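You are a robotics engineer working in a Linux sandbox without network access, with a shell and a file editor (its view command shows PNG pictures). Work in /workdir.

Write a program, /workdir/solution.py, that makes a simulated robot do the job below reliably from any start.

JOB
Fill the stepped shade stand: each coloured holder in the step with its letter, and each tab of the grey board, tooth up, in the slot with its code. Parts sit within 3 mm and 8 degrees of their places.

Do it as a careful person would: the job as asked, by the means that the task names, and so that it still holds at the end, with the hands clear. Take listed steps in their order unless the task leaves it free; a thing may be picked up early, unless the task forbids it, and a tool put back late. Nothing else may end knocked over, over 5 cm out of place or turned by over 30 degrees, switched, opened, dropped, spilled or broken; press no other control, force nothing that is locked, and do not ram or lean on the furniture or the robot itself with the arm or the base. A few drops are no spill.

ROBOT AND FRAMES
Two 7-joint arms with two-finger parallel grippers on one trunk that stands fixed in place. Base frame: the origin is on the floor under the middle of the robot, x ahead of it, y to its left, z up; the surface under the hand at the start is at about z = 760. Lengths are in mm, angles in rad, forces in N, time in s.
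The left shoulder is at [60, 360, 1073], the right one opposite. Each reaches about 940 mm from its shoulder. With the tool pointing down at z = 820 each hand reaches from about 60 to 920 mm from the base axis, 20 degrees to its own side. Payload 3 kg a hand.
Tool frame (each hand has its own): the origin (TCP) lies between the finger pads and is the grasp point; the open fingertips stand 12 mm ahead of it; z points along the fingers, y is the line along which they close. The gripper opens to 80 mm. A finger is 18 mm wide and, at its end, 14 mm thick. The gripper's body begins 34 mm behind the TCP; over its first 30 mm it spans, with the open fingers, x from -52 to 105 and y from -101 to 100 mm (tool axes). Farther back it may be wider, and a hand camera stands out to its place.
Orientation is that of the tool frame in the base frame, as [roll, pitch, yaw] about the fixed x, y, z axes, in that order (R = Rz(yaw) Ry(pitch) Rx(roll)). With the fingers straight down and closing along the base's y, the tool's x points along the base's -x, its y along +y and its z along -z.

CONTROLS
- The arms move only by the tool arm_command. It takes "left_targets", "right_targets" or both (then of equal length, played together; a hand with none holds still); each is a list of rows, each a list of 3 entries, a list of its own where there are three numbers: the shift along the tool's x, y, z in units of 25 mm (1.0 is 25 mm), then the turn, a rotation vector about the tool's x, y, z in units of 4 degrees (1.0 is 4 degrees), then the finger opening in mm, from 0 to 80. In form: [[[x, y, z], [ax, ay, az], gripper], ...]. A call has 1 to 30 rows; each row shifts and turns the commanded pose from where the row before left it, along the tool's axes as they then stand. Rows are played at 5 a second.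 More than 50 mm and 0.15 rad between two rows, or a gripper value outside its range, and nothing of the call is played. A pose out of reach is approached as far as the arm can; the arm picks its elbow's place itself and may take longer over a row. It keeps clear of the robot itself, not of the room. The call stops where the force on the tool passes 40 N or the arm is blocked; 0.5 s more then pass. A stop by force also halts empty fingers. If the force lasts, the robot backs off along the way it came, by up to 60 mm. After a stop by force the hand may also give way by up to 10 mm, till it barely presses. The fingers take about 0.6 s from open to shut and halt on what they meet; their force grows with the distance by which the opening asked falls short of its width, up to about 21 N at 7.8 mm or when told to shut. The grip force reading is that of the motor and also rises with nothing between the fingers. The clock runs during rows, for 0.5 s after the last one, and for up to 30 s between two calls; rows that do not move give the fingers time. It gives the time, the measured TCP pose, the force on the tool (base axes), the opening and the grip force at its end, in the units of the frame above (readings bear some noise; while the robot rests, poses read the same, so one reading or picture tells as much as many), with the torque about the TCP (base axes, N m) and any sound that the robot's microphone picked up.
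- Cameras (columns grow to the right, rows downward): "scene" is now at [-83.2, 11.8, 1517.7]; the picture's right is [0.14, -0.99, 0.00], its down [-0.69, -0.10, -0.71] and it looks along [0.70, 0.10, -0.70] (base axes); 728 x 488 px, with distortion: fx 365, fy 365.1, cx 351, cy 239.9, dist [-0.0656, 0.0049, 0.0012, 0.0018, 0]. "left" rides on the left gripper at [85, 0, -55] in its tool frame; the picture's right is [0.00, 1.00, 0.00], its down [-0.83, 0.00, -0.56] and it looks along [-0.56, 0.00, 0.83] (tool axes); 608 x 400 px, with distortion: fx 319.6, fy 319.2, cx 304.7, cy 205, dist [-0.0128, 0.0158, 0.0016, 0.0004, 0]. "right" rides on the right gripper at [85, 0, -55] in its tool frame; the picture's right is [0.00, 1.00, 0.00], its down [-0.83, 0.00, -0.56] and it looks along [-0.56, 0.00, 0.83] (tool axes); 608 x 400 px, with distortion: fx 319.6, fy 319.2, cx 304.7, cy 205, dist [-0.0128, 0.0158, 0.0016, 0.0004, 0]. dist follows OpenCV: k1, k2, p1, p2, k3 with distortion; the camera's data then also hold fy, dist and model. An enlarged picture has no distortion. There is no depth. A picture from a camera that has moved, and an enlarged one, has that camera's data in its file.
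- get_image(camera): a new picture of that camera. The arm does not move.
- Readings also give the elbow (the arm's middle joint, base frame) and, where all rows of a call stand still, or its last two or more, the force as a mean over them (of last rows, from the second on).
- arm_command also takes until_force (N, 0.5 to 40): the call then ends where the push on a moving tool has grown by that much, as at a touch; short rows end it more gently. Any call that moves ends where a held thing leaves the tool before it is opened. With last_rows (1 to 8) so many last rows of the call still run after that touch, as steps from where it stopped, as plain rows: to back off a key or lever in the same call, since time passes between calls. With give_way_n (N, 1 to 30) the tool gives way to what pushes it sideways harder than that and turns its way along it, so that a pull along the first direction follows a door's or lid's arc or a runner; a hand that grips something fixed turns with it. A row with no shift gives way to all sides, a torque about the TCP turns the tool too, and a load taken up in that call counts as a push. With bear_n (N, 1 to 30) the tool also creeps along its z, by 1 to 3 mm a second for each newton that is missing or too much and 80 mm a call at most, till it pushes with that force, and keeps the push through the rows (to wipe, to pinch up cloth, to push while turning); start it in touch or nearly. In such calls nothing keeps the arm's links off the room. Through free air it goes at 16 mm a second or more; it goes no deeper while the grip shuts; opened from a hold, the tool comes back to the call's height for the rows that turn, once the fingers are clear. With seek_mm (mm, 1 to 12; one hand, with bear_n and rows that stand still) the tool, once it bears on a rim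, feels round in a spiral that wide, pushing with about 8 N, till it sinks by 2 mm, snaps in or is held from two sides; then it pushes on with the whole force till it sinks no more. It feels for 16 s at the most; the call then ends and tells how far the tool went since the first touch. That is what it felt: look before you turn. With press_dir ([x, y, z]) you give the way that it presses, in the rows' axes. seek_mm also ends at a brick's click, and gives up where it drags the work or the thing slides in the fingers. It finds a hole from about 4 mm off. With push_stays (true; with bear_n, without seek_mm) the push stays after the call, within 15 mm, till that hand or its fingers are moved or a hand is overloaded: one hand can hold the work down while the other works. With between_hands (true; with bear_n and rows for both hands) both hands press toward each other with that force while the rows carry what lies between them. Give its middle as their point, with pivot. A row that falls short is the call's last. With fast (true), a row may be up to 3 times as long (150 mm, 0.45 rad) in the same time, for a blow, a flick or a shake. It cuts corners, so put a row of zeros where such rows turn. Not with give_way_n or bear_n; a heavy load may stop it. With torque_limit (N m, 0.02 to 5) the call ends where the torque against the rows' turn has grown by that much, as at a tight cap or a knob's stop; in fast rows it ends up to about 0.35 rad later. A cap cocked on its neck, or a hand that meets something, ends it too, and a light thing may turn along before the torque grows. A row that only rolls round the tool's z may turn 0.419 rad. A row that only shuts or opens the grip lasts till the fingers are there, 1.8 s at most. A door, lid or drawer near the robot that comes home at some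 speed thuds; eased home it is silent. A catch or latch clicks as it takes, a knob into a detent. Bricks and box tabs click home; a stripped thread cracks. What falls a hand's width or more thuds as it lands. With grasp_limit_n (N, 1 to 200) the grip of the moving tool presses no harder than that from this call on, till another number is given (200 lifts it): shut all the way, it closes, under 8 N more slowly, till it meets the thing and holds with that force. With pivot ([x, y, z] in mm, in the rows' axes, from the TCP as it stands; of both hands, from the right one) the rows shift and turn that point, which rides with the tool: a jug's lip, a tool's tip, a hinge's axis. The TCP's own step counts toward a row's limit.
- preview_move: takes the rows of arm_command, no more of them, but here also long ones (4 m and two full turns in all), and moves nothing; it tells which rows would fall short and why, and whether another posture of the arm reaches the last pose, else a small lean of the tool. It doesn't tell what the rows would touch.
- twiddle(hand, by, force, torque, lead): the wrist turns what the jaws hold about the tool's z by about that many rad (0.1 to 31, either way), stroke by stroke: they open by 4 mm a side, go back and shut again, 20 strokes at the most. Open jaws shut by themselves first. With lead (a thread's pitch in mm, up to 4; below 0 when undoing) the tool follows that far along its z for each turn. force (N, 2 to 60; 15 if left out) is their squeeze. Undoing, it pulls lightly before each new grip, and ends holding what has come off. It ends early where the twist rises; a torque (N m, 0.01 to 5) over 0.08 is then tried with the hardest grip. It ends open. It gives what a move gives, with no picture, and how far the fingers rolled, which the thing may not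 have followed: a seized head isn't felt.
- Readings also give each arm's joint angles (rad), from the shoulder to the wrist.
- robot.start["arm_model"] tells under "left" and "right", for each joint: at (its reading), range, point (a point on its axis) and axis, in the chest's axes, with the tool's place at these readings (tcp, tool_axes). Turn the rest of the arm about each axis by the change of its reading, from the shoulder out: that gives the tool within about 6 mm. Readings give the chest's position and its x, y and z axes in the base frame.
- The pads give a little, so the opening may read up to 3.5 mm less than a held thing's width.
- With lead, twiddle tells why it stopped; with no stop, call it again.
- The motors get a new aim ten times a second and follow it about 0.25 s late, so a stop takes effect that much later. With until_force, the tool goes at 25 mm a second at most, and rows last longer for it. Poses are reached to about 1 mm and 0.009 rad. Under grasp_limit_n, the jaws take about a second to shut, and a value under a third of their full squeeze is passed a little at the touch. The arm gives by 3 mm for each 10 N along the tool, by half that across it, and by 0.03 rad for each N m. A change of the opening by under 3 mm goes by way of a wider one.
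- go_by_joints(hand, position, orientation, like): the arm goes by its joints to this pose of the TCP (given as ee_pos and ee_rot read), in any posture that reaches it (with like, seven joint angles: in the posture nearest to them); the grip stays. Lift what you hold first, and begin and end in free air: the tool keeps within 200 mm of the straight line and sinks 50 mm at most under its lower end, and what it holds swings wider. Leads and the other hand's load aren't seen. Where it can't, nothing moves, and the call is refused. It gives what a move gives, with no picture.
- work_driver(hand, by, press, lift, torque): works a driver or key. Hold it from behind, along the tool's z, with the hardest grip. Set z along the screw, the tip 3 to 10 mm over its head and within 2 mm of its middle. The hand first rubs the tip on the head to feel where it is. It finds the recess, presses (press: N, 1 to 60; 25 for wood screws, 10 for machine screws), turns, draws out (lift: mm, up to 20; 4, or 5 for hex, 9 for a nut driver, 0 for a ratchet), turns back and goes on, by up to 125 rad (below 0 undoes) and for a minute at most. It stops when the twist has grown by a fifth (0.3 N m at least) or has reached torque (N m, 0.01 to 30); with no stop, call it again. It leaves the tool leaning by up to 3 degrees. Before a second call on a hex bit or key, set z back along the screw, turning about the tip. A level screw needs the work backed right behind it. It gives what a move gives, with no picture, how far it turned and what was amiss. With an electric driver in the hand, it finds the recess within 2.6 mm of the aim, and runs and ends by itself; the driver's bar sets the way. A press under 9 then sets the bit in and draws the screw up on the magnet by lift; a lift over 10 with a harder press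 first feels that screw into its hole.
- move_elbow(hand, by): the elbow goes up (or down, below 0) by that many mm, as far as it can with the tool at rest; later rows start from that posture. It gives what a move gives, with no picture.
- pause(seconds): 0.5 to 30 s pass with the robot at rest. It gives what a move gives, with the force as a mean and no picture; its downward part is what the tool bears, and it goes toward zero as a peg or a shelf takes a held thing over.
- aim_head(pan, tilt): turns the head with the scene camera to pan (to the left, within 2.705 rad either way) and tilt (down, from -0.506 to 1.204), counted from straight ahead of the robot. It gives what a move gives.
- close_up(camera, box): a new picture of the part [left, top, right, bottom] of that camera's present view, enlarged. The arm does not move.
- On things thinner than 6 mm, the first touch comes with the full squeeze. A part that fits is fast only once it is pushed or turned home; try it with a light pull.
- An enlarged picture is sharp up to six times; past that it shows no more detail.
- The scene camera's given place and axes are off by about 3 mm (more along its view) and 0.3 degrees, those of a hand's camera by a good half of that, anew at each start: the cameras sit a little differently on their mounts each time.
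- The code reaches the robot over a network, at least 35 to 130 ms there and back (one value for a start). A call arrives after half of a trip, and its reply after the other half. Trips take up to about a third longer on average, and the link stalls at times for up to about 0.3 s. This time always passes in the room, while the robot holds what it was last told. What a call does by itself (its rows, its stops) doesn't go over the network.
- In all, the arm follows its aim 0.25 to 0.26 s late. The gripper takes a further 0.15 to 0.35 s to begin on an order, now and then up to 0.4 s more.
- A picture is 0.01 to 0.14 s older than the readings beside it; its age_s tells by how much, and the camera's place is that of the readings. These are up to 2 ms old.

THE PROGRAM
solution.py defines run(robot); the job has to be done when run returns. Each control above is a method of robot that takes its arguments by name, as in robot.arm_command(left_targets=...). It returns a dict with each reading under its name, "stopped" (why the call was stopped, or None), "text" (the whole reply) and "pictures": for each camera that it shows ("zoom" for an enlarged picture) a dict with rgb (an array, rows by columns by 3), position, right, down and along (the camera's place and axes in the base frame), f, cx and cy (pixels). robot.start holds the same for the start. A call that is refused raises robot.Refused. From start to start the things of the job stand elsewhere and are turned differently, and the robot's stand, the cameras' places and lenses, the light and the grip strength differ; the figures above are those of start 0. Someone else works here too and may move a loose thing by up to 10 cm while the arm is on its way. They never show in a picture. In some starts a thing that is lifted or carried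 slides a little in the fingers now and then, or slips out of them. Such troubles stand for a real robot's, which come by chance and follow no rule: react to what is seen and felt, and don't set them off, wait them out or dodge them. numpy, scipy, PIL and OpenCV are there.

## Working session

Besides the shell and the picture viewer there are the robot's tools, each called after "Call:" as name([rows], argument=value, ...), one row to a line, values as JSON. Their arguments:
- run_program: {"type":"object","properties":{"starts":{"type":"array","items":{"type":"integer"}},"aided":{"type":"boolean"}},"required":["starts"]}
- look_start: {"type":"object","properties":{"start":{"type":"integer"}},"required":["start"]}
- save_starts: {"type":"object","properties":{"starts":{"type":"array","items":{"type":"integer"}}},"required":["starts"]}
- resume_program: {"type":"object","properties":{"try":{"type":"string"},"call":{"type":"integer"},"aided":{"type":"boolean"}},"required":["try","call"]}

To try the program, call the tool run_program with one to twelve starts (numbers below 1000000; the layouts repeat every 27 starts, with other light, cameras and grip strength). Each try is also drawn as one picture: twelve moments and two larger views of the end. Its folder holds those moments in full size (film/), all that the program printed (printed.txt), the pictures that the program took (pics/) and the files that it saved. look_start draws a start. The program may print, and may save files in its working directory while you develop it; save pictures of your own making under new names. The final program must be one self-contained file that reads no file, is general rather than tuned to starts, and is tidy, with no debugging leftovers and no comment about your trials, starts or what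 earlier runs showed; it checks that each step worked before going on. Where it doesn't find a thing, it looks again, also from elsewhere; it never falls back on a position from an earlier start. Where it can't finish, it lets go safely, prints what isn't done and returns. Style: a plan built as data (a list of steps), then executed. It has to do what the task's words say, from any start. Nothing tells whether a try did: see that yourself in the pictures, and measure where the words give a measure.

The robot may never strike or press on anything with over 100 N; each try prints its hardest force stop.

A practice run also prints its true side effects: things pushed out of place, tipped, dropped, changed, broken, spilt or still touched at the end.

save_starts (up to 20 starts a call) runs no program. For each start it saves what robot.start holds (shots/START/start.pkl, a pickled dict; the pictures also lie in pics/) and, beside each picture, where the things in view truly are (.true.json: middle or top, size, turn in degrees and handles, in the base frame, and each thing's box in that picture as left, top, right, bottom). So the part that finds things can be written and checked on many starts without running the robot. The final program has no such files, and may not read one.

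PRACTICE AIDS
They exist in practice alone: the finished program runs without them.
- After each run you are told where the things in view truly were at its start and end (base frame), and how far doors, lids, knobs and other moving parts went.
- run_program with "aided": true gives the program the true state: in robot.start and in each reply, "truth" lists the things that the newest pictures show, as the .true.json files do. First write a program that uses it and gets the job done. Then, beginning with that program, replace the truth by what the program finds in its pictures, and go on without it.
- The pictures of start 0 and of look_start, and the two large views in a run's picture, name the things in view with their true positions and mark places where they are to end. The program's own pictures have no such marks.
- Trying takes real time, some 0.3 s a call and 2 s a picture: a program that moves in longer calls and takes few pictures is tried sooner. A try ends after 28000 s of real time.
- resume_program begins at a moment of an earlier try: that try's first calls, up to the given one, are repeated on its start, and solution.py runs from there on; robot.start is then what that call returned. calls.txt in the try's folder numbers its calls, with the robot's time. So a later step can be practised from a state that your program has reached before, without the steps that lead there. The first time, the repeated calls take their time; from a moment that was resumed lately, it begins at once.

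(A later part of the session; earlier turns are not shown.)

View /workdir/v/a.png

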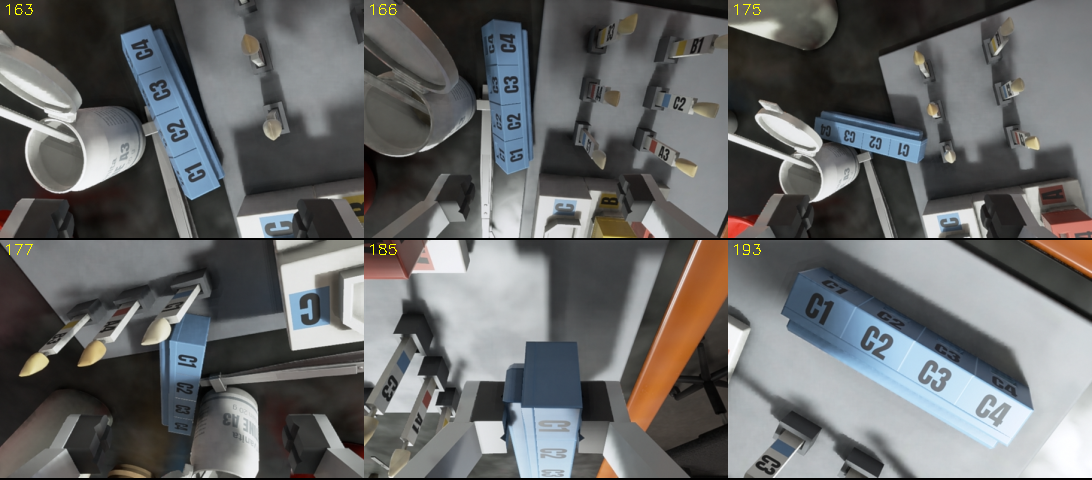

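```bash
cd /workdir; ls; wc -l src/*; cat src/1_parts.py
```

```text
ba.py
build.py
cam005.npy
cam007.npy
dev.py
e1.py
e2.py
e3.py
e4.py
e5.py
e6.py
ed.py
exp
f1.txt
f2.txt
fake.py
g1.py
g2.py
g3.py
g4.py
geo.py
heights.npy
hm.py
hull.py
lg.py
lib0.py
mg.py
mk.py
mont.py
off.py
p.py
pics
replay.py
runs
shots
slid.py
snap.py
solution.py
src
src_013b
src_016
src_018
src_020
st.py
start0
t1.py
t10.py
t11.py
t12.py
t13.py
t14.py
t15.py
t16.py
t17.py
t18.py
t19.py
t2.py
t20.py
t21.py
t22.py
t23.py
t24.py
t25.py
t26.py
t27.py
t28.py
t29.py
t3.py
t30.py
t31.py
t32.py
t33.py
t34.py
t35.py
t36.py
t37.py
t38.py
t39.py
t4.py
t40.py
t41.py
t42.py
t43.py
t44.py
t45.py
t46.py
t47.py
t48.py
t49.py
t5.py
t50.py
t51.py
t52.py
t53.py
t54.py
t55.py
t56.py
t57.py
t58.py
t59.py
t6.py
t60.py
t61.py
t62.py
t63.py
t64.py
t65.py
t66.py
t67.py
t68.py
t7.py
t8.py
t9.py
tab.py
tabfind.py
tr.py
v
   307 src/1_parts.py
   647 src/2_vision.py
   173 src/3_arms.py
   145 src/4_planning.py
   183 src/5_parts_handling.py
   782 src/6_job.py
  2237 total
"""Fill the stepped shade stand: three holders into their steps, twelve tabs into their slots.

Parts are found by fitting their known shapes to camera pictures. Every grasp is chosen
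against a model of the arms and a map of what stands on the desk. Lengths are in mm; a
"frame" is a 4x4 pose, in the base frame unless its name says otherwise.
"""
import contextlib
import copy
import functools
import itertools
from collections import namedtuple

import cv2
import numpy as np
from numpy.linalg import inv, norm
from scipy import ndimage
from scipy.optimize import differential_evolution, least_squares, linear_sum_assignment
from scipy.sparse.csgraph import dijkstra
from scipy.spatial import KDTree
from scipy.spatial.transform import Rotation


class Trouble(Exception):
    """A step did not work out; looking again and retrying may help."""


# ---------------------------------------------------------------------------- frames

def shift(x=0.0, y=0.0, z=0.0):
    frame = np.eye(4)
    frame[:3, 3] = x, y, z
    return frame


def spin(vector):
    """The frame turned by a rotation vector in radians."""
    frame = np.eye(4)
    frame[:3, :3] = cv2.Rodrigues(np.asarray(vector, float))[0]
    return frame


def turn(axis, degrees):
    return spin(np.eye(3)["xyz".index(axis)] * np.radians(degrees))


def motion_of(six):
    """The frame of a shift and a rotation vector, given as six numbers."""
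    return shift(*six[:3]) @ spin(six[3:])


def frame_of(position, axes):
    frame = shift(*position)
    frame[:3, :3] = Rotation.from_matrix(np.transpose(axes)).as_matrix()
    return frame


def rotation_of(frame):
    return Rotation.from_matrix(frame[:3, :3]).as_rotvec()


def place(frame, points):
    return np.asarray(points, float) @ frame[:3, :3].T + frame[:3, 3]


def place_all(frames, points):
    """The points placed by each of the frames."""
    return points @ frames[:, :3, :3].transpose(0, 2, 1) + frames[:, None, :3, 3]


def about(point, motion):
    """The motion carried out about a point instead of the origin."""
    return shift(*point) @ motion @ shift(*-np.asarray(point, float))


def raised(frame, height):
    return shift(z=height) @ frame


def gap(a, b):
    """Distance and angle in degrees between two frames."""
    return norm(a[:3, 3] - b[:3, 3]), np.degrees(norm(rotation_of(inv(a) @ b)))


def blend(a, b, share):
    return shift(*share * (b - a)[:3, 3]) @ a @ spin(share * rotation_of(inv(a) @ b))


def heading(vector):
    return np.degrees(np.arctan2(vector[1], vector[0]))


def spread(limit, step):
    count = int(round(limit / step))
    return np.arange(-count, count + 1) * step


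def batches(items, size):
    return [items[first:first + size] for first in range(0, len(items), size)]


DOWN = turn("y", 180)


# ---------------------------------------------------------------------------- the parts

def loop(corners):
    return list(zip(corners, corners[1:] + corners[:1]))


def outline(x0, x1, y0, y1, z):
    return loop([(x0, y0, z), (x1, y0, z), (x1, y1, z), (x0, y1, z)])


def keyed_outline(x, half_x, half_y, cut, z):
    """A rectangle with its two rear corners cut off."""
    side = [(x - half_x, half_y), (x + half_x - cut, half_y), (x + half_x, half_y - cut)]
    return loop([(a, b, z) for a, b in side] + [(a, -b, z) for a, b in side[::-1]])


def uprights(half_x, half_y, z0, z1, x=0.0, y=0.0):
    return [((x + a, y + b, z0), (x + a, y + b, z1))
            for a in (-half_x, half_x) for b in (-half_y, half_y)]


def block(half_x, half_y, z0, z1, x=0.0, y=0.0):
    return (x - half_x, y - half_y, z0), (x + half_x, y + half_y, z1)


def corners_of(box):
    return np.array(list(itertools.product(*np.transpose(box))))


def skin(box, spacing):
    """Points all over the surface of a box."""
    ticks = [np.linspace(a, b, int(np.ceil((b - a) / spacing)) + 1) for a, b in zip(*box)]
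    points = np.stack(np.meshgrid(*ticks), -1).reshape(-1, 3)
    return points[((points == box[0]) | (points == box[1])).any(1)]


class Shape:
    """A rigid part: solid boxes, and points along the edges that show in a picture."""

    def __init__(self, builds, spacing):
        boxes, edges = (sum(lists, []) for lists in zip(*builds))
        self.boxes = np.array(boxes, float)
        self.centre = (self.boxes[:, 0].min(0) + self.boxes[:, 1].max(0)) / 2
        self.corners = np.vstack([corners_of(box) for box in self.boxes])
        self.skin = np.vstack([skin(box, 2 * spacing) for box in self.boxes])
        points, tangents = [], []
        for start, end in np.array(edges, float):
            length = norm(end - start)
            count = max(2, int(length / spacing))
            margin = min(0.2, 1.0 / length)
            share = margin + (1 - 2 * margin) * (np.arange(count) + 0.5) / count
            points.append(start + share[:, None] * (end - start))
            tangents.append(np.tile((end - start) / length, (count, 1)))
        self.points, self.tangents = np.vstack(points), np.vstack(tangents)

    def joined(self, other, offset):
        """This shape with the boxes and edges of another one, set at an offset."""
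        both = copy.copy(self)
        both.boxes = np.vstack([self.boxes, other.boxes + offset])
        both.points = np.vstack([self.points, other.points[::2] + offset])
        both.tangents = np.vstack([self.tangents, other.tangents[::2]])
        return both


DESK_Z = 760.0
LETTERS = "ABC"
CODES = [letter + digit for letter in LETTERS for digit in "1234"]

# Board frame: the middle of its top; x runs up the steps, y along them to the left.
# The stand's frame is the same as long as nobody has shifted it on the board.
BOARD_HALF = (100.0, 205.0)
BOARD_THICKNESS = 6.0
STEPS = [(-6.0, 10.0), (32.0, 21.0), (70.0, 32.0)]
LETTER_PATCH_Y = 59.5
SOCKETS = [(x, side * y) for side in (1, -1) for x in (8.0, 60.0) for y in (108.0, 142.0, 176.0)]
SOCKET_DEPTH = 12.0
POCKET_DEPTH = 6.0

# Holder frame: the middle of its sole; x runs from the codes to the slots, slot 1 lies at +y.
HOLDER_HEIGHT = 24.0
SLOT_X = 6.1
SLOT_Y = {"1": 37.5, "2": 12.5, "3": -12.5, "4": -37.5}
SLOT_DEPTH = 14.0

# Tab frame: the middle of its lower end; x runs through the flat handle, z up to the tooth.
TAB_HALF = (1.5, 4.8)
TAB_SHOULDER = 42.0
TAB_LENGTH = 57.0
TAB_BAND = (17.5, 24.0)
TAB_REST, TAB_SLANT = 2.5, 2.1  # lying flat: the height of its middle, and how the tooth props it up


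def board_build():
    boxes, edges = [block(*BOARD_HALF, -BOARD_THICKNESS, 0)], []
    for x, y in SOCKETS:
        boxes.append(block(5, 8.1, 0, SOCKET_DEPTH, x, y))
        edges += outline(x - 5, x + 5, y - 8.1, y + 8.1, SOCKET_DEPTH)
        edges += uprights(5, 8.1, 0, SOCKET_DEPTH, x, y)
    return boxes, edges


def stand_build():
    boxes, edges = [], []
    for x, z in STEPS:
        boxes += [block(19, 68, 0, z, x), block(8.3, 50.3, z, z + 6, x - 4),
                  block(12.3, 42.3, z, z + 6, x)]
        edges += outline(x - 19, x + 19, -68, 68, z) + keyed_outline(x, 12.3, 50.3, 8, z + 6.2)
        for y in (-LETTER_PATCH_Y, LETTER_PATCH_Y):
            edges += outline(x - 8, x + 8, y - 6.5, y + 6.5, z)
    return boxes, edges


def holder_build():
    boxes = [block(12, 50, 6, 24), block(5.4, 46.4, 0, 6, -3), block(8.4, 40.4, 0, 6)]
    edges = outline(-12, 12, -50, 50, 24) + outline(-12, 12, -50, 50, 6) + uprights(12, 50, 6, 24)
    edges += keyed_outline(0, 8.4, 46.4, 6, 0)
    edges += [((-12, y, 24), (12, y, 24)) for y in (-25, 0, 25)]
    for y in SLOT_Y.values():
        edges += outline(SLOT_X - 2.1, SLOT_X + 2.1, y - 5.4, y + 5.4, 23.8)
    return boxes, edges


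def tab_build():
    x, y = TAB_HALF
    boxes = [block(x, y, 0, TAB_SHOULDER), block(3.3, 3.6, 46, 52), block(1.5, 4.3, 52, TAB_LENGTH)]
    edges = uprights(x, y, 0, TAB_SHOULDER) + outline(-x, x, -y, y, 0)
    edges += outline(-x, x, -y, y, TAB_SHOULDER)
    edges += [((side, -y, z), (side, y, z)) for side in (-x, x) for z in TAB_BAND]
    return boxes, edges


BOARD, STAND = Shape([board_build()], 1.5), Shape([stand_build()], 3.0)
BOARD_WITH_STAND = Shape([board_build(), stand_build()], 3.0)
HOLDER, TAB = Shape([holder_build()], 2.0), Shape([tab_build()], 1.0)

# The printed characters as pen strokes, 10 units high: (width, strokes).
GLYPHS = {
    "A": (5.2, [[(1, .9), (2.2, 9.1), (3, 9.1), (4.2, .9)], [(1.3, 2.7), (3.9, 2.7)]]),
    "B": (5.0, [[(1, 5.4), (2.5, 5.4), (4, 4.4), (4, 1.8), (3.2, .9), (1, .9), (1, 9.1), (3, 9.1),
                 (3.8, 8.2), (3.8, 6.4), (2.5, 5.4)]]),
    "C": (4.9, [[(3.9, 7.2), (3.9, 8.3), (3.3, 9.1), (1.7, 9.1), (1, 8.3), (1, 1.7), (1.7, .9),
                 (3.3, .9), (3.9, 1.7), (3.9, 3.2)]]),
    "1": (3.4, [[(2.4, .9), (2.4, 9.1), (.8, 8)]]),
    "2": (5.0, [[(1, 7.2), (1, 8.2), (1.7, 9.1), (3.3, 9.1), (4, 8.2), (4, 6.8), (1.1, 2.5),
                 (1.1, .9), (4.1, .9)]]),
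    "3": (5.0, [[(1, 7.4), (1, 8.3), (1.7, 9.1), (3.2, 9.1), (3.9, 8.2), (3.9, 6.4), (2.6, 5.4),
                 (4, 4.4), (4, 1.8), (3.3, .9), (1.7, .9), (1, 1.8), (1, 3.2)]]),
    "4": (5.4, [[(3.7, .9), (3.7, 9.1), (2.8, 9.1), (.9, 2.6), (4.6, 2.6)]]),
}
PRINT_SCALE = 4

# A flat patch on a part: its middle, its reading directions and its size.
Face = namedtuple("Face", "middle right up width height")


def face_points(face):
    across = (np.arange(int(face.width * PRINT_SCALE)) + 0.5) / PRINT_SCALE - face.width / 2
    down = (np.arange(int(face.height * PRINT_SCALE)) + 0.5) / PRINT_SCALE - face.height / 2
    return (np.array(face.middle) + across[None, :, None] * np.array(face.right)
            - down[:, None, None] * np.array(face.up))


def printed(face, words, size):
    """The ink on a face (1 where dark); words are (text, right of middle, above middle)."""
    fine = 4 * PRINT_SCALE
    ink = np.zeros((int(face.height * fine), int(face.width * fine)), np.uint8)
    unit = size / 10
    for text, right, up in words:
        left = right - unit * (sum(GLYPHS[c][0] + 0.7 for c in text) - 0.7) / 2
        for width, strokes in (GLYPHS[c] for c in text):
            for stroke in strokes:
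                xy = np.array(stroke) * unit + (left, up - size / 2)
                pixels = (xy * (1, -1) + (face.width / 2, face.height / 2)) * fine
                cv2.polylines(ink, [pixels.astype(np.int32)], False, 255, int(1.9 * unit * fine))
            left += unit * (width + 0.7)
    shape = (int(face.width * PRINT_SCALE), int(face.height * PRINT_SCALE))
    return cv2.resize(ink, shape, interpolation=cv2.INTER_AREA).astype(np.float32) / 255


def holder_faces(letter):
    """The four long faces of a holder, each with its ink."""
    top = Face((0, 0, 24), (0, -1, 0), (1, 0, 0), 96, 22)
    front = Face((-12, 0, 15), (0, -1, 0), (0, 0, 1), 96, 15)
    back = Face((12, 0, 15), (0, 1, 0), (0, 0, 1), 96, 15)
    sole = Face((0, 0, 0), (0, 1, 0), (1, 0, 0), 78, 14)
    top_ink = printed(top, [(letter + d, -y, -5.0) for d, y in SLOT_Y.items()], 10)
    spots = face_points(top)
    for y in SLOT_Y.values():
        top_ink[(abs(spots[..., 0] - SLOT_X) < 2.1) & (abs(spots[..., 1] - y) < 5.4)] = 1
    front_ink = printed(front, [(letter + d, -y, 0.8) for d, y in SLOT_Y.items()], 10)
    return [(top, top_ink), (front, front_ink), (back, printed(back, [], 10)),
            (sole, printed(sole, [], 10))]


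def tab_face(side, z, length):
    """A patch on the front (side -1) or back (side 1) of a tab; its code reads upward."""
    return Face((side * TAB_HALF[0], 0, z), (0, 0, 1), (0, -side, 0), length, 8.5)


HOLDER_FACES = {letter: holder_faces(letter) for letter in LETTERS}
TAB_INK = {code: printed(tab_face(-1, 0, 12), [(code, 0, 0)], 8.6) for code in CODES}
TAB_CODE_Z = 33.2
```

```bash
cd /workdir; cat src/2_vision.py
```

```text
# ---------------------------------------------------------------------------- pictures

class Lens:
    """A camera's plain picture data, its true seat as seen from its given one, and its white."""

    def __init__(self, picture):
        self.size = np.array(picture["rgb"].shape[1::-1])
        self.focal, self.middle = picture["f"], np.array([picture["cx"], picture["cy"]])
        self.seat, self.white = np.eye(4), np.ones(3)

    def box_around(self, camera, points):
        """The part of the camera's view that holds the points, in its own proportions."""
        if points is None:
            return [0, 0, *self.size.tolist()]
        local = place(inv(camera), points)
        pixels = local[:, :2] / np.maximum(local[:, 2:], 10) * self.focal + self.middle
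        low, high = np.clip(pixels.min(0), 0, self.size), np.clip(pixels.max(0), 0, self.size)
        half = self.size / 2 * np.clip(((high - low + 8) / self.size).max(), 1 / 6, 1)
        middle = np.clip((low + high) / 2, half, self.size - half)
        return [int(value) for value in np.r_[middle - half, middle + half]]


def camera_frame(picture):
    return frame_of(picture["position"], [picture[k] for k in ("right", "down", "along")])


def blocked(points, eye, solids):
    """Which points are hidden from the eye by any of the (frame, boxes) solids."""
    hidden = np.zeros(len(points), bool)
    for frame, boxes in solids:
        local = place(inv(frame), points)
        rays = place(inv(frame), eye) - local + 1e-9
        rays /= norm(rays, axis=1, keepdims=True)
        a = (boxes[:, None, 0] + 0.3 - local) / rays
        b = (boxes[:, None, 1] - 0.3 - local) / rays
        hidden |= (np.maximum(a, b).min(2) > np.maximum(np.minimum(a, b).max(2), 0.5)).any(0)
    return hidden


class View:
    """An enlarged (so undistorted) picture, with the solids that may hide things in it."""

    def __init__(self, picture, lens, given, solids=()):
        self.rgb = picture["rgb"].astype(np.float32)
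        self.tone = cv2.GaussianBlur(16 * np.sqrt(self.rgb + 12), (0, 0), 0.7)
        self.given, self.lens, self.solids = given, lens, list(solids)
        self.focal, self.middle = picture["f"], np.array([picture["cx"], picture["cy"]])

    @property
    def frame(self):
        return self.given @ self.lens.seat

    @property
    def eye(self):
        return self.frame[:3, 3]

    def project(self, points):
        local = place(inv(self.frame), points)
        return local[..., :2] / np.maximum(local[..., 2:], 1) * self.focal + self.middle

    def pixels_per_mm(self, point):
        return self.focal / norm(point - self.eye)

    def inside(self, pixels, margin=4):
        size = np.array(self.rgb.shape[1::-1])
        return ((pixels > margin) & (pixels < size - 1 - margin)).all(-1)

    def shows(self, points, solids=()):
        seen = self.inside(self.project(points))
        seen[seen] = ~blocked(points[seen], self.eye, self.solids + list(solids))
        return seen

    def covered(self):
        """Which pixels are taken up by the solids, or nearly so."""
        mask = np.zeros(self.rgb.shape[:2], np.uint8)
        for frame, boxes in self.solids:
            for box in boxes:
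                corners = self.project(place(frame, corners_of(box)))
                cv2.fillConvexPoly(mask, cv2.convexHull(np.int32(corners)), 1)
        return cv2.dilate(mask, np.ones((19, 19))) > 0

    def read(self, points, image=None):
        """The image values at a two-dimensional array of points."""
        return sample(self.rgb if image is None else image, self.project(points))

    def edge_points(self, shape, frame):
        """The shape's visible edge points, their pixels and the edges' directions there."""
        points = place(frame, shape.points)
        pixels = self.project(points)
        along = self.project(points + shape.tangents @ frame[:3, :3].T) - pixels
        length = norm(along, axis=1)
        seen = self.shows(points, [(frame, shape.boxes)])
        seen &= length > 0.25 * self.pixels_per_mm(frame[:3, 3])
        return points[seen], pixels[seen], along[seen] / length[seen, None]


def sample(image, pixels):
    pixels = pixels.astype(np.float32)
    return cv2.remap(image, pixels[..., 0], pixels[..., 1], cv2.INTER_LINEAR,
                     borderMode=cv2.BORDER_REPLICATE)


def disc(radius):
    return cv2.getStructuringElement(cv2.MORPH_ELLIPSE, (2 * radius + 1,) * 2)


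def across(along):
    return np.c_[-along[:, 1], along[:, 0]]


# ---------------------------------------------------------------------------- fitting shapes

Fit = namedtuple("Fit", "frame support")
EDGE_CONTRAST = 4.0
AIMING_ERROR = 0.0015


def nearest_edges(view, pixels, along, reach):
    """How far across each edge point the picture shows an edge (NaN where it shows none)."""
    steps = np.arange(-reach - 1, reach + 1.01, 0.5)
    lines = pixels[:, None] + steps[None, :, None] * across(along)[:, None]
    profile = np.mean([sample(view.tone, lines + k * along[:, None]) for k in range(-2, 3)], 0)
    slope, steps = norm(profile[:, 2:] - profile[:, :-2], axis=2), steps[2:-2]
    before, here, after = slope[:, :-2], slope[:, 1:-1], slope[:, 2:]
    peaks = (here >= after) & (here > before) & (here > EDGE_CONTRAST)
    merit = peaks * np.sqrt(here) * np.exp(-(steps / reach) ** 2)
    best = np.arange(len(pixels)), merit.argmax(1)
    bend = np.minimum((before - 2 * here + after)[best], -1e-6)
    return np.where(peaks[best], steps[best[1]] + 0.25 * (before - after)[best] / bend, np.nan)


def fit_shape(shape, frame, views, doubt, reaches=(2.0, 1.2, 0.8)):
    """Moves the shape onto the edges in the views; support is the share of edges then found.

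    doubt says how far it may move: mm along and degrees about its own axes. reaches are the
    search distances of the rounds, in mm.
    """
    doubt = np.r_[doubt[:3], np.radians(doubt[3:])]
    moved = np.zeros(6)
    for reach in np.repeat(reaches, 2):
        normal, pull = np.diag(doubt ** -2.0), -moved / doubt ** 2
        hits = []
        for view in views:
            points, pixels, along = view.edge_points(shape, frame)
            if len(points) < 4:
                continue
            scale = view.pixels_per_mm(place(frame, shape.centre))
            window = max(2.0, reach * scale)
            miss = nearest_edges(view, pixels, along, window)
            hits.append(abs(miss) < max(1.0, 0.45 * scale))
            found = ~np.isnan(miss)
            points, miss, normals = points[found], miss[found], across(along[found])
            local = place(inv(view.frame), points)
            in_camera = np.c_[normals, -(normals * local[:, :2]).sum(1) / local[:, 2]]
            in_part = (in_camera * view.focal / local[:, 2:]) @ view.frame[:3, :3].T @ frame[:3, :3]
            rows = np.c_[in_part, np.cross(place(inv(frame), points) - shape.centre, in_part)]
            weight = 1 / (1 + (3 * miss / window) ** 2) ** 2 / max(1.0, len(points) / 60)
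            normal += rows.T @ (rows * weight[:, None])
            pull += rows.T @ (miss * weight)
        if not hits:
            return Fit(frame, 0.0)
        step = np.linalg.solve(normal, pull)
        moved += step
        frame = frame @ about(shape.centre, motion_of(step))
    return Fit(frame, np.concatenate(hits).mean())


def search_shape(shape, frame, view, motions, doubt, blur=0.8, tries=4):
    """Tries the frame moved by each of the motions, and fits the shape from the best few."""
    points, _, along = view.edge_points(shape, frame)
    if len(points) < 4:
        return Fit(frame, 0.0)
    every = max(1, len(points) // 200)
    points, (x, y) = points[::every], along[::every].T
    sigma = max(0.8, round(2 * blur * view.pixels_per_mm(place(frame, shape.centre))) / 2)
    merit = []
    for batch in batches(motions, 500):
        pixels = view.project(place_all(batch, points))
        xx, xy, yy = np.moveaxis(sample(edge_field(view, sigma), pixels), -1, 0)
        merit.append((((xx - yy) * (y * y - x * x) - 4 * xy * x * y) * view.inside(pixels)).sum(1))
    merit, fits = np.concatenate(merit), []
    marks = view.project(place_all(motions, points[::max(1, len(points) // 12)]))
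    for _ in range(tries):
        best = merit.argmax()
        fits.append(fit_shape(shape, motions[best] @ frame, [view], doubt, blur * np.array((2.2, 1.4, 0.9))))
        merit[norm(marks - marks[best], axis=2).mean(1) < 2 * sigma] = -np.inf
    return max(fits, key=lambda fit: fit.support)


@functools.lru_cache(maxsize=2)
def edge_field(view, sigma):
    """The blurred directions of a picture's edges, with weak and strong ones counting alike."""
    dx, dy = (cv2.Sobel(view.tone, cv2.CV_32F, *order) / 8 for order in ((1, 0), (0, 1)))
    field = np.dstack([(dx * dx).sum(2), (dx * dy).sum(2), (dy * dy).sum(2)])
    field /= (field[..., 0] + field[..., 2] + (1.5 * EDGE_CONTRAST) ** 2)[..., None]
    return cv2.GaussianBlur(field, (0, 0), sigma)


def desk_motions(centre, slides, yaws=(0,), lifts=(0,)):
    """All combinations of shifts along the desk, turns about the centre, and lifts."""
    turns = [about(centre, turn("z", yaw)) for yaw in yaws]
    shifts = [shift(*xyz) for xyz in itertools.product(slides, slides, lifts)]
    return (np.array(shifts)[:, None] @ np.array(turns)[None]).reshape(-1, 4, 4)


# ---------------------------------------------------------------------------- colour and print

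HUES = {"A": 5.0, "B": 52.0, "C": 208.0}


def colourfulness(rgb, white, letter):
    """How much each pixel looks like the colour that goes with a letter, from 0 to 1."""
    hue, saturation, value = np.moveaxis(
        cv2.cvtColor((rgb / white * white.mean()).astype(np.float32), cv2.COLOR_RGB2HSV), -1, 0)
    off = abs((hue - HUES[letter] + 180) % 360 - 180)
    width, palest, deepest = {"A": (13, 0.3, 0.8), "B": (14, 0.1, 1.1), "C": (18, 0.14, 0.7)}[letter]
    return (np.clip((width - off) / 5, 0, 1) * np.clip((saturation - palest) / 0.1, 0, 1)
            * np.clip((deepest - saturation) / 0.1 + 0.5, 0, 1) * np.clip(value / 15 - 1.5, 0, 1))


def colour_letter_costs(colour, white):
    """How far a colour's hue lies from that of each letter, in degrees."""
    hue = cv2.cvtColor(np.float32([[colour / white]]), cv2.COLOR_RGB2HSV)[0, 0, 0]
    return np.array([abs((hue - HUES[letter] + 180) % 360 - 180) for letter in LETTERS])


def likeness(a, b):
    a, b = a - a.mean(), b - b.mean()
    return float((a * b).sum() / (norm(a) * norm(b) + 1e-6))


def facing(view, frame, face):
    """The cosine of the angle at which the camera sees a face."""
    ray = view.eye - place(frame, face.middle)
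    return frame[:3, :3] @ np.cross(face.right, face.up) @ ray / norm(ray)


def print_match(letter, frame, view):
    """How well the holder's print, and its blank faces, agree with the view; 1 is best."""
    total = weights = 0.0
    for face, ink in HOLDER_FACES[letter]:
        weight = facing(view, frame, face)
        points = place(frame, face_points(face))
        seen = view.shows(points[::2, ::2].reshape(-1, 3)) if weight > 0.25 else np.zeros(1)
        if seen.mean() < 0.2:
            continue
        blur = PRINT_SCALE * max(0.4, 0.8 / view.pixels_per_mm(frame[:3, 3]))
        shade, ink = (
            (cv2.GaussianBlur(image, (0, 0), blur) - cv2.GaussianBlur(image, (0, 0), 20))[::2, ::2]
            .ravel()[seen] for image in (np.log(view.read(points).mean(2) + 8), ink))
        match = likeness(-shade, ink) if ink.any() else 0.7 - min(1.2, shade.std() / 0.12)
        total += match * weight * seen.sum()
        weights += weight * seen.sum()
    return total / weights if weights else 0.4


def code_matches(frame, view):
    """How well a tab's print and colour band agree with each of the codes."""
    side = 1 if facing(view, frame, tab_face(1, TAB_CODE_Z, 15)) > 0 else -1
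    wide = tab_face(side, TAB_CODE_Z, 17)._replace(height=13)
    dark = -view.read(place(frame, face_points(wide))).mean(2)
    band = tab_face(side, np.mean(TAB_BAND), 4)._replace(height=6)
    colour = np.median(view.read(place(frame, face_points(band))).reshape(-1, 3), 0)
    hue_cost = dict(zip(LETTERS, np.minimum(colour_letter_costs(colour, view.lens.white) / 100, 0.3)))
    return np.array([
        cv2.matchTemplate(dark, cv2.GaussianBlur(TAB_INK[code], (0, 0), 1.2),
                          cv2.TM_CCOEFF_NORMED).max() - hue_cost[code[0]] for code in CODES])


# ---------------------------------------------------------------------------- searching the desk

class Chart:
    """A grid over the desk, onto which pictures are laid flat."""

    def __init__(self, middle, half_x, half_y, step):
        self.step = step
        self.xy = np.stack(np.meshgrid(middle[0] + spread(half_x, step),
                                       middle[1] + spread(half_y, step), indexing="ij"), -1)

    def at(self, z):
        return np.dstack([self.xy, np.full(self.xy.shape[:2], z)])

    def cells(self, points):
        return np.rint((points[..., :2] - self.xy[0, 0]) / self.step).astype(np.int32)

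    def value(self, image, points, outside):
        """The image's values under the points."""
        i, j = np.moveaxis(self.cells(points), -1, 0)
        within = (i >= 0) & (j >= 0) & (i < image.shape[0]) & (j < image.shape[1])
        return np.where(within, image[i * within, j * within], outside)

    def oblong(self, yaw, half, size, offset=0.0):
        """A turned rectangle, drawn on a small square of the grid."""
        x, y = np.meshgrid(*[spread(size, self.step)] * 2, indexing="ij")
        c, s = np.cos(np.radians(yaw)), np.sin(np.radians(yaw))
        return np.float32((abs(c * x + s * y - offset) <= half[0]) & (abs(c * y - s * x) <= half[1]))

    def peaks(self, merits, yaws, count, apart):
        """The best (merit, x, y, yaw) of one merit image per yaw, no two close together."""
        best, which = np.max(merits, 0), np.argmax(merits, 0)
        found = []
        for _ in range(count):
            cell = np.unravel_index(best.argmax(), best.shape)
            found.append((best[cell], *self.xy[cell], yaws[which[cell]]))
            best[norm(self.xy - self.xy[cell], axis=2) < apart] = -np.inf
        return found


def mean_under(image, mask):
    return cv2.filter2D(image, -1, mask / mask.sum())


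def guess_board(view):
    """Likely frames of the board: a grey oblong on the dark desk, with a white one on it."""
    chart = Chart((700, 0), 420, 640, 5.0)
    light = view.read(chart.at(DESK_Z + 14), cv2.GaussianBlur(np.log(view.rgb.min(2) + 25), (0, 0), 1))
    yaws = spread(45, 3)
    merits = []
    for yaw in yaws:
        window = chart.oblong(yaw, np.add(BOARD_HALF, 28), 270)
        pattern = chart.oblong(yaw, BOARD_HALF, 270) + chart.oblong(yaw, (62, 68), 270, STEPS[1][0])
        pattern = (pattern - pattern.sum() / window.sum()) * window
        variance = mean_under(light ** 2, window) - mean_under(light, window) ** 2
        merits.append(cv2.filter2D(light, -1, pattern / norm(pattern))
< truncated lines 325-376 >
...-1, 3)[seen], 0) if seen.sum() > 10 else None


def step_letters(view, board, white):
    """The letter of each step, from the front one back, or None if they are not all clear."""
    costs = []
    for x, z in STEPS:
        rims = [[(x + dx, y + dy, z) for dx in spread(6, 1) for dy in (-5, 5)]
                for y in (-LETTER_PATCH_Y, LETTER_PATCH_Y)]
        colours = view.read(place(board, rims)).reshape(-1, 3) / white
        vivid = colours[np.argsort(np.ptp(colours, axis=1))[-16:]]
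        costs.append(colour_letter_costs(vivid.mean(0) * white, white))
    rows, columns = linear_sum_assignment(costs)
    return [LETTERS[k] for k in columns] if np.array(costs)[rows, columns].max() < 25 else None


def guess_holder(letter, views, chart):
    """Likely places (merit, x, y, yaw) of a holder: bars of its colour and size."""
    points = chart.at(DESK_Z + 18)
    colour, seen = np.zeros((2, *points.shape[:2]), np.float32)
    for view in views:
        image = cv2.morphologyEx(colourfulness(view.rgb, view.lens.white, letter), cv2.MORPH_CLOSE, np.ones((3, 3)))
        weight = view.inside(view.project(points)) * view.read(points, np.float32(~view.covered()))
        colour += weight * view.read(points, image)
        seen += weight
    colour /= np.maximum(seen, 1)
    yaws = np.arange(0, 180, 6)
    merits = [mean_under(colour, chart.oblong(yaw, (12, 48), 90))
              - 1.5 * mean_under(colour, chart.oblong(yaw, (38, 78), 90) - chart.oblong(yaw, (25, 63), 90))
              for yaw in yaws]
    return [peak for peak in chart.peaks(merits, yaws, 3, 60) if peak[0] > 0.2]


# How a holder can lie: its roll about its long axis, and the height of its middle.
HOLDER_RESTS = [(0, 12.0), (90, 12.0), (-90, 12.0), (180, 12.0), (59, 13.4), (-59, 13.4)]
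HOLDER_DOUBT = (5, 5, 5, 8, 6, 6)


def refit_holder(letter, frame, view, reach=6.0):
    """The holder near a frame; the support counts its edges and its print alike."""
    motions = desk_motions(place(frame, HOLDER.centre), spread(reach, 1.5), spread(reach, 3), (-4, 0, 4))
    fit = search_shape(HOLDER, frame, view, motions, HOLDER_DOUBT, blur=1.0, tries=2)
    return Fit(fit.frame, (fit.support + print_match(letter, fit.frame, view)) / 2)


def fit_holder(letter, guesses, view):
    """The holder near one of the guesses (x, y, ground, yaw), whichever way it lies there."""
    fits = []
    for (roll, height), (x, y, ground, yaw), flip in itertools.product(HOLDER_RESTS, guesses, (0, 180)):
        frame = shift(x, y, ground + height) @ turn("z", yaw + flip) @ turn("y", roll)
        fits.append(refit_holder(letter, frame @ shift(*-HOLDER.centre), view, reach=12))
        if fits[-1].support > 0.8:
            break
    fits.sort(key=lambda fit: -fit.support)
    note("rests", [round(float(f.support), 2) for f in fits[:6]], len(fits))
    for fit in fits[:3]:
        for pitch in (0, -7, 7):
            fits.append(refit_holder(letter, fit.frame @ about(HOLDER.centre, turn("x", pitch)), view, reach=4.5))
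    return max(fits, key=lambda fit: fit.support)


def refit_level(shape, frame, view, reach):
    """The shape near a frame, given that it can only have slid and turned on the level."""
    unmoved = fit_shape(shape, frame, [view], (0.7, 0.7, 0.1, 0.02, 0.02, 0.03), reaches=(1.5, 1.0, 0.72))
    motions = desk_motions(place(frame, shape.centre), spread(reach, 1.5), spread(reach / 2, 1.5))
    moved = search_shape(shape, frame, view, motions, (2, 2, 0.1, 0.02, 0.02, 1), tries=2)
    return moved if moved.support > unmoved.support + 0.04 else unmoved


def find_level(shape, frame, view):
    """The shape within a hand's breadth of a frame, on the same level."""
    motions = desk_motions(place(frame, shape.centre), spread(108, 6), spread(40, 5))
    rough = search_shape(shape, frame, view, motions, (6, 6, 0.1, 0.02, 0.02, 4), blur=3.0, tries=6)
    return max((refit_level(shape, start, view, 7.5) for start in (frame, rough.frame)), key=lambda fit: fit.support)


# ---------------------------------------------------------------------------- finding a fallen tab

BAND_TINTS = {"A": (0.8, -0.35, -0.45), "B": (0.5, 0.3, -0.8), "C": (-0.72, 0.05, 0.68)}
BAND_MIDDLE = np.array([-TAB_HALF[0], 0, np.mean(TAB_BAND)])
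TAB_TURNS = np.array([turn("z", yaw) @ turn("y", 90 - pitch) @ turn("z", roll) @ shift(*-BAND_MIDDLE)
                      for pitch in (0, 25, -25, 50, 70, 90) for roll in spread(90, 30)
                      for yaw in range(0, 360, 10) if pitch < 90 or roll == 0])
CODE_FACE = tab_face(-1, TAB_CODE_Z, 15)._replace(height=9)
CODE_SPOTS = face_points(CODE_FACE)[1::3, 1::3].reshape(-1, 3)
BAND_SPOTS = np.array([BAND_MIDDLE + (0, y, z + dz) for z in (0, -7.5, 7.5) for y in (-3, 0, 3) for dz in (-2, 0, 2)])
CODE_INK = {code: cv2.GaussianBlur(printed(CODE_FACE, [(code, 0, 0)], 8.6), (0, 0), 1.8)[1::3, 1::3].ravel()
            for code in CODES}
ANY_CODE = np.linalg.qr(np.c_[np.ones(len(CODE_SPOTS)), CODE_SPOTS[:, 1:], np.mean(list(CODE_INK.values()), 0)])[0]


def tint(view, letter):
    """How strongly each pixel leans toward the colour that goes with a letter, from 0 to 1."""
    white = np.float32(view.lens.white / view.lens.white.mean())
    hue = np.log(cv2.GaussianBlur(view.rgb, (0, 0), 1) / white + 15)
    hue -= hue.mean(2, keepdims=True)
    toward = hue @ np.float32(BAND_TINTS[letter])
    return np.clip((toward - 2 * np.sqrt(abs((hue ** 2).sum(2) - toward ** 2))) / 0.15, 0, 1)


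class LabelFinder:
    """Looks in a view for a tab's label: its code, and the coloured band on grey next to that."""

    def __init__(self, code, view, spot):
        self.code, self.view, self.distance = code, view, norm(spot - view.eye)
        self.dark = -cv2.GaussianBlur(view.rgb.mean(2), (0, 0), 0.3 * view.pixels_per_mm(spot))
        self.tint = tint(view, code[0])

    def matches(self, frames):
        """How well the view shows the label for each frame of the tab; 1 is best.

        Half of the score is for what sets the code apart from any other code.
        """
        rays = self.view.eye - frames[:, :3, 3]
        tints = self.view.read(place_all(frames, BAND_SPOTS), self.tint).reshape(len(frames), 3, -1).mean(2)
        score = 0.6 * (np.minimum((tints[:, 0] - tints[:, 1:].max(1)) / 0.6, 1) - 1)
        score -= -(frames[:, :3, 0] * rays).sum(1) < 0.35 * norm(rays, axis=1)
        dark = self.view.read(place_all(frames, CODE_SPOTS), self.dark)
        for common in (ANY_CODE[:, :3], ANY_CODE):
            seen, ink = (shades - shades @ common @ common.T for shades in (dark, CODE_INK[self.code]))
            score += 0.5 * seen @ ink / (norm(ink) * (norm(seen, axis=1) + 10))
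        return score

    def bands(self, count=14):
        """Points that may be the band: coloured, with no colour on two opposite sides."""
        scale = self.view.focal / self.distance
        tints, angles = cv2.GaussianBlur(self.tint, (0, 0), 1.2 * scale), np.arange(8) * np.pi / 8
        merit = tints - np.min([np.maximum(np.roll(tints, step, (0, 1)), np.roll(tints, -step, (0, 1)))
                                for step in np.int32(7 * scale * np.c_[np.sin(angles), np.cos(angles)])], 0)
        peaks = np.argwhere((merit > 0.2) & (merit == cv2.dilate(merit, disc(int(3.5 * scale)))))
        pixels = peaks[np.argsort(-merit[tuple(peaks.T)])[:count], ::-1]
        rays = np.c_[(pixels - self.view.middle) / self.view.focal, np.ones(len(pixels))]
        return place(self.view.frame, rays * self.distance / norm(rays, axis=1, keepdims=True))

    def slid(self, frames, slides):
        """The frames, each moved along the line of sight by each of the distances."""
        ray = place(frames[0], BAND_MIDDLE) - self.view.eye
        return np.concatenate([shift(*slide * ray / norm(ray)) @ frames for slide in slides])

    def guess(self):
        """The best fit of the label; its distance from the camera is vague."""
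        facing_turns = TAB_TURNS[TAB_TURNS[:, :3, 0] @ self.view.frame[:3, 2] > 0.1]
        fits = [climb([self], self.slid(shift(*band) @ facing_turns, (-40, -5))) for band in self.bands()]
        return max(fits, key=lambda fit: fit.support, default=Fit(None, 0.0))


@functools.lru_cache
def small_moves(round_number):
    steps = np.random.default_rng(round_number).normal(size=(40, 6)) * (0.8, 0.8, 0.8, 0.07, 0.07, 0.14)
    return np.array([np.eye(4)] + [about(CODE_FACE.middle, motion_of(step * 0.8 ** round_number)) for step in steps])


def climb(finders, frames, patient=False):
    """The best fit of a label that small moves from the frames lead to."""
    for round_number in range(12 if patient else 9):
        merit = np.mean([finder.matches(frames) for finder in finders], 0)
        best = frames[np.argsort(-merit)[:8]]
        if not patient and merit.max() < min(0.1 + 0.12 * round_number, 0.6):
            break
        moved = (best[:, None] @ small_moves(round_number)).reshape(-1, 4, 4)
        frames = np.concatenate([moved, finders[0].slid(best, (-8, -3, 3, 8))])
    return Fit(best[0], merit.max())


def fit_tab(finder, guess, others):
    """The tab that a finder has guessed, made exact by other views; label and edges count alike."""
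    finders = [finder] + [LabelFinder(finder.code, view, guess[:3, 3]) for view in others]
    rough = climb(finders, finder.slid(guess[None], spread(50, 2)), patient=True)
    turned = shift(*place(rough.frame, BAND_MIDDLE)) @ TAB_TURNS
    lengthwise, crosswise = (turned[:, :3, axis] @ finder.view.frame[:3, 2] > 0 for axis in (2, 1))
    fits = []
    for frames in [rough.frame[None]] + [turned[2 * lengthwise + crosswise == slope] for slope in range(4)]:
        label = climb(finders, frames, patient=True)
        edges = fit_shape(TAB, label.frame, [each.view for each in finders], (1, 1, 1, 3, 3, 5), (1.2, 0.8))
        fits.append(Fit(edges.frame, (label.support + edges.support) / 2))
    return max(fits, key=lambda fit: fit.support)


def resting_tab(frame, grounds):
    """A tab's frame with its front up, or else to the left or the robot (front and back look alike).

    A tab that nearly lies flat on one of the grounds is taken to do so exactly.
    """
    frame = max((frame, frame @ turn("z", 180)), key=lambda f: 0.5 * f[2, 1] - f[2, 0] + 0.3 * f[0, 0])
    x, y, z = place(frame, TAB.centre)
    for ground in grounds:
        if frame[2, 0] < -0.97 and abs(frame[2, 2]) < 0.14 and abs(ground + TAB_REST - z) < 2.5:
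            return (shift(x, y, ground + TAB_REST) @ turn("z", heading(frame[:, 2])) @ turn("y", 90 - TAB_SLANT)
                    @ shift(*-TAB.centre))
    return frame


# ---------------------------------------------------------------------------- mapping the clutter

BASELINE = 30.0
LOWEST, TALLEST = 44.0, 280.0
NEAR_ENOUGH, FARTHEST = 480.0, 620.0
MISMATCH_UNIT = 20000


def texture(view):
    """The colours and shading slopes of a picture; these do not change with the exposure."""
    red, green, blue = cv2.split(cv2.GaussianBlur(np.log(view.rgb + 15), (0, 0), 0.8))
    grey = (red + green + blue) / 12
    return np.dstack([red - green, blue - green, cv2.Sobel(grey, -1, 1, 0), cv2.Sobel(grey, -1, 0, 1)])


def mismatches(view, others, nearnesses):
    """For each inverse depth and pixel, how much the other views differ from the view there."""
    size, own = view.rgb.shape[1::-1], texture(view)
    lens = np.array([[view.focal, 0, view.middle[0]], [0, view.focal, view.middle[1]], [0, 0, 1]])
    costs = np.zeros((*size[::-1], len(nearnesses)), np.uint16)
    for other in others:
        motion, image = inv(other.frame) @ view.frame, texture(other)
        clear = np.float32(~other.covered())
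        for k, nearness in enumerate(nearnesses):
            plane = lens @ (motion[:3, :3] + np.outer(motion[:3, 3], (0, 0, nearness))) @ inv(lens)
            there, seen = (cv2.warpPerspective(layer, inv(plane), size) for layer in (image, clear))
            difference = cv2.transform(cv2.absdiff(there, own), np.ones((1, 4)))
            cost = cv2.blur(np.minimum(difference, 0.35), (5, 5)) / len(others) + (seen < 0.5)
            costs[..., k] += np.uint16(MISMATCH_UNIT * cost)
    return costs


def surface_points(view, others):
    """Points, in the camera's frame, on the edges that views from close by also show."""
    nearnesses = np.arange(1 / 1000, 1 / 110, 0.75 / (BASELINE * view.focal))
    costs = mismatches(view, others, nearnesses)
    best = np.clip(costs.argmin(2), 2, len(nearnesses) - 3)
    around = best[..., None] + np.arange(-2, 3)
    _, before, least, after, _ = np.moveaxis(np.take_along_axis(costs, around, 2) / MISMATCH_UNIT, 2, 0)
    np.put_along_axis(costs, around, MISMATCH_UNIT, 2)
    rival = costs.min(2) / MISMATCH_UNIT
    level = best + 0.5 * (before - after) / np.maximum(before + after - 2 * least, 1e-6)
    sure = (rival > 1.35 * least + 0.009) & (np.max([before, after, rival], 0) < 1) & ~view.covered()
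    patches = np.int16(16 * sure * np.clip(level, 0, len(nearnesses)))
    cv2.filterSpeckles(patches, 0, 60, 16)
    slope = np.hypot(*(norm(cv2.Sobel(view.tone, -1, *order), axis=2) for order in ((1, 0), (0, 1))))
    rows, columns = np.nonzero((patches > 0) & (slope > 0.5 * cv2.dilate(slope, np.ones((7, 7)))))
    rays = np.c_[(np.c_[columns, rows] - view.middle) / view.focal, np.ones(len(rows))]
    points = rays / np.interp(level[rows, columns], range(len(nearnesses)), nearnesses)[:, None]
    return np.float32(points[norm(points, axis=1) < FARTHEST])


def clutter_edges(chart, points, ranges):
    """How high the points reach over the desk; those seen from afar only count where none is close."""
    near = ranges < NEAR_ENOUGH
    points = points[near | (KDTree(points[near]).query(points, distance_upper_bound=41)[0] > 40)]
    levels = np.arange(LOWEST, TALLEST, 4.0)
    cells = np.c_[chart.cells(points), (points[:, 2] - DESK_Z - LOWEST) // 4].astype(int)
    counts = np.zeros((*chart.xy.shape[:2], len(levels)), np.float32)
    np.add.at(counts, tuple(cells[((cells >= 0) & (cells < counts.shape)).all(1)].T), 1)
    dense = (counts > 0) & (27 * ndimage.uniform_filter(counts, 3) > 7.5)
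    return (dense * np.float32(levels + 4)).max(2)


def clutter_heights(tops):
    """Two maps of the things whose edges reach so high: a generous one and a lean one."""
    heights = np.zeros_like(tops)
    for level in np.arange(LOWEST + 4, TALLEST, 8.0):
        blobs, count = ndimage.label(ndimage.binary_dilation(tops >= level, iterations=3))
        for cells in ((blobs == k + 1) & (tops >= level) for k in range(count)):
            if cells.sum() < 12 and not heights[cells].any():
                tops = tops * ~cells
                continue
            filled = np.zeros_like(heights)
            hull = cv2.convexHull(cv2.findNonZero(np.uint8(cells)))
            cv2.fillConvexPoly(filled, hull, float(min(tops[cells].max(), level * (1 + level / 270))))
            heights = np.maximum(heights, filled)
    return heights, cv2.morphologyEx(tops, cv2.MORPH_CLOSE, disc(7))
```

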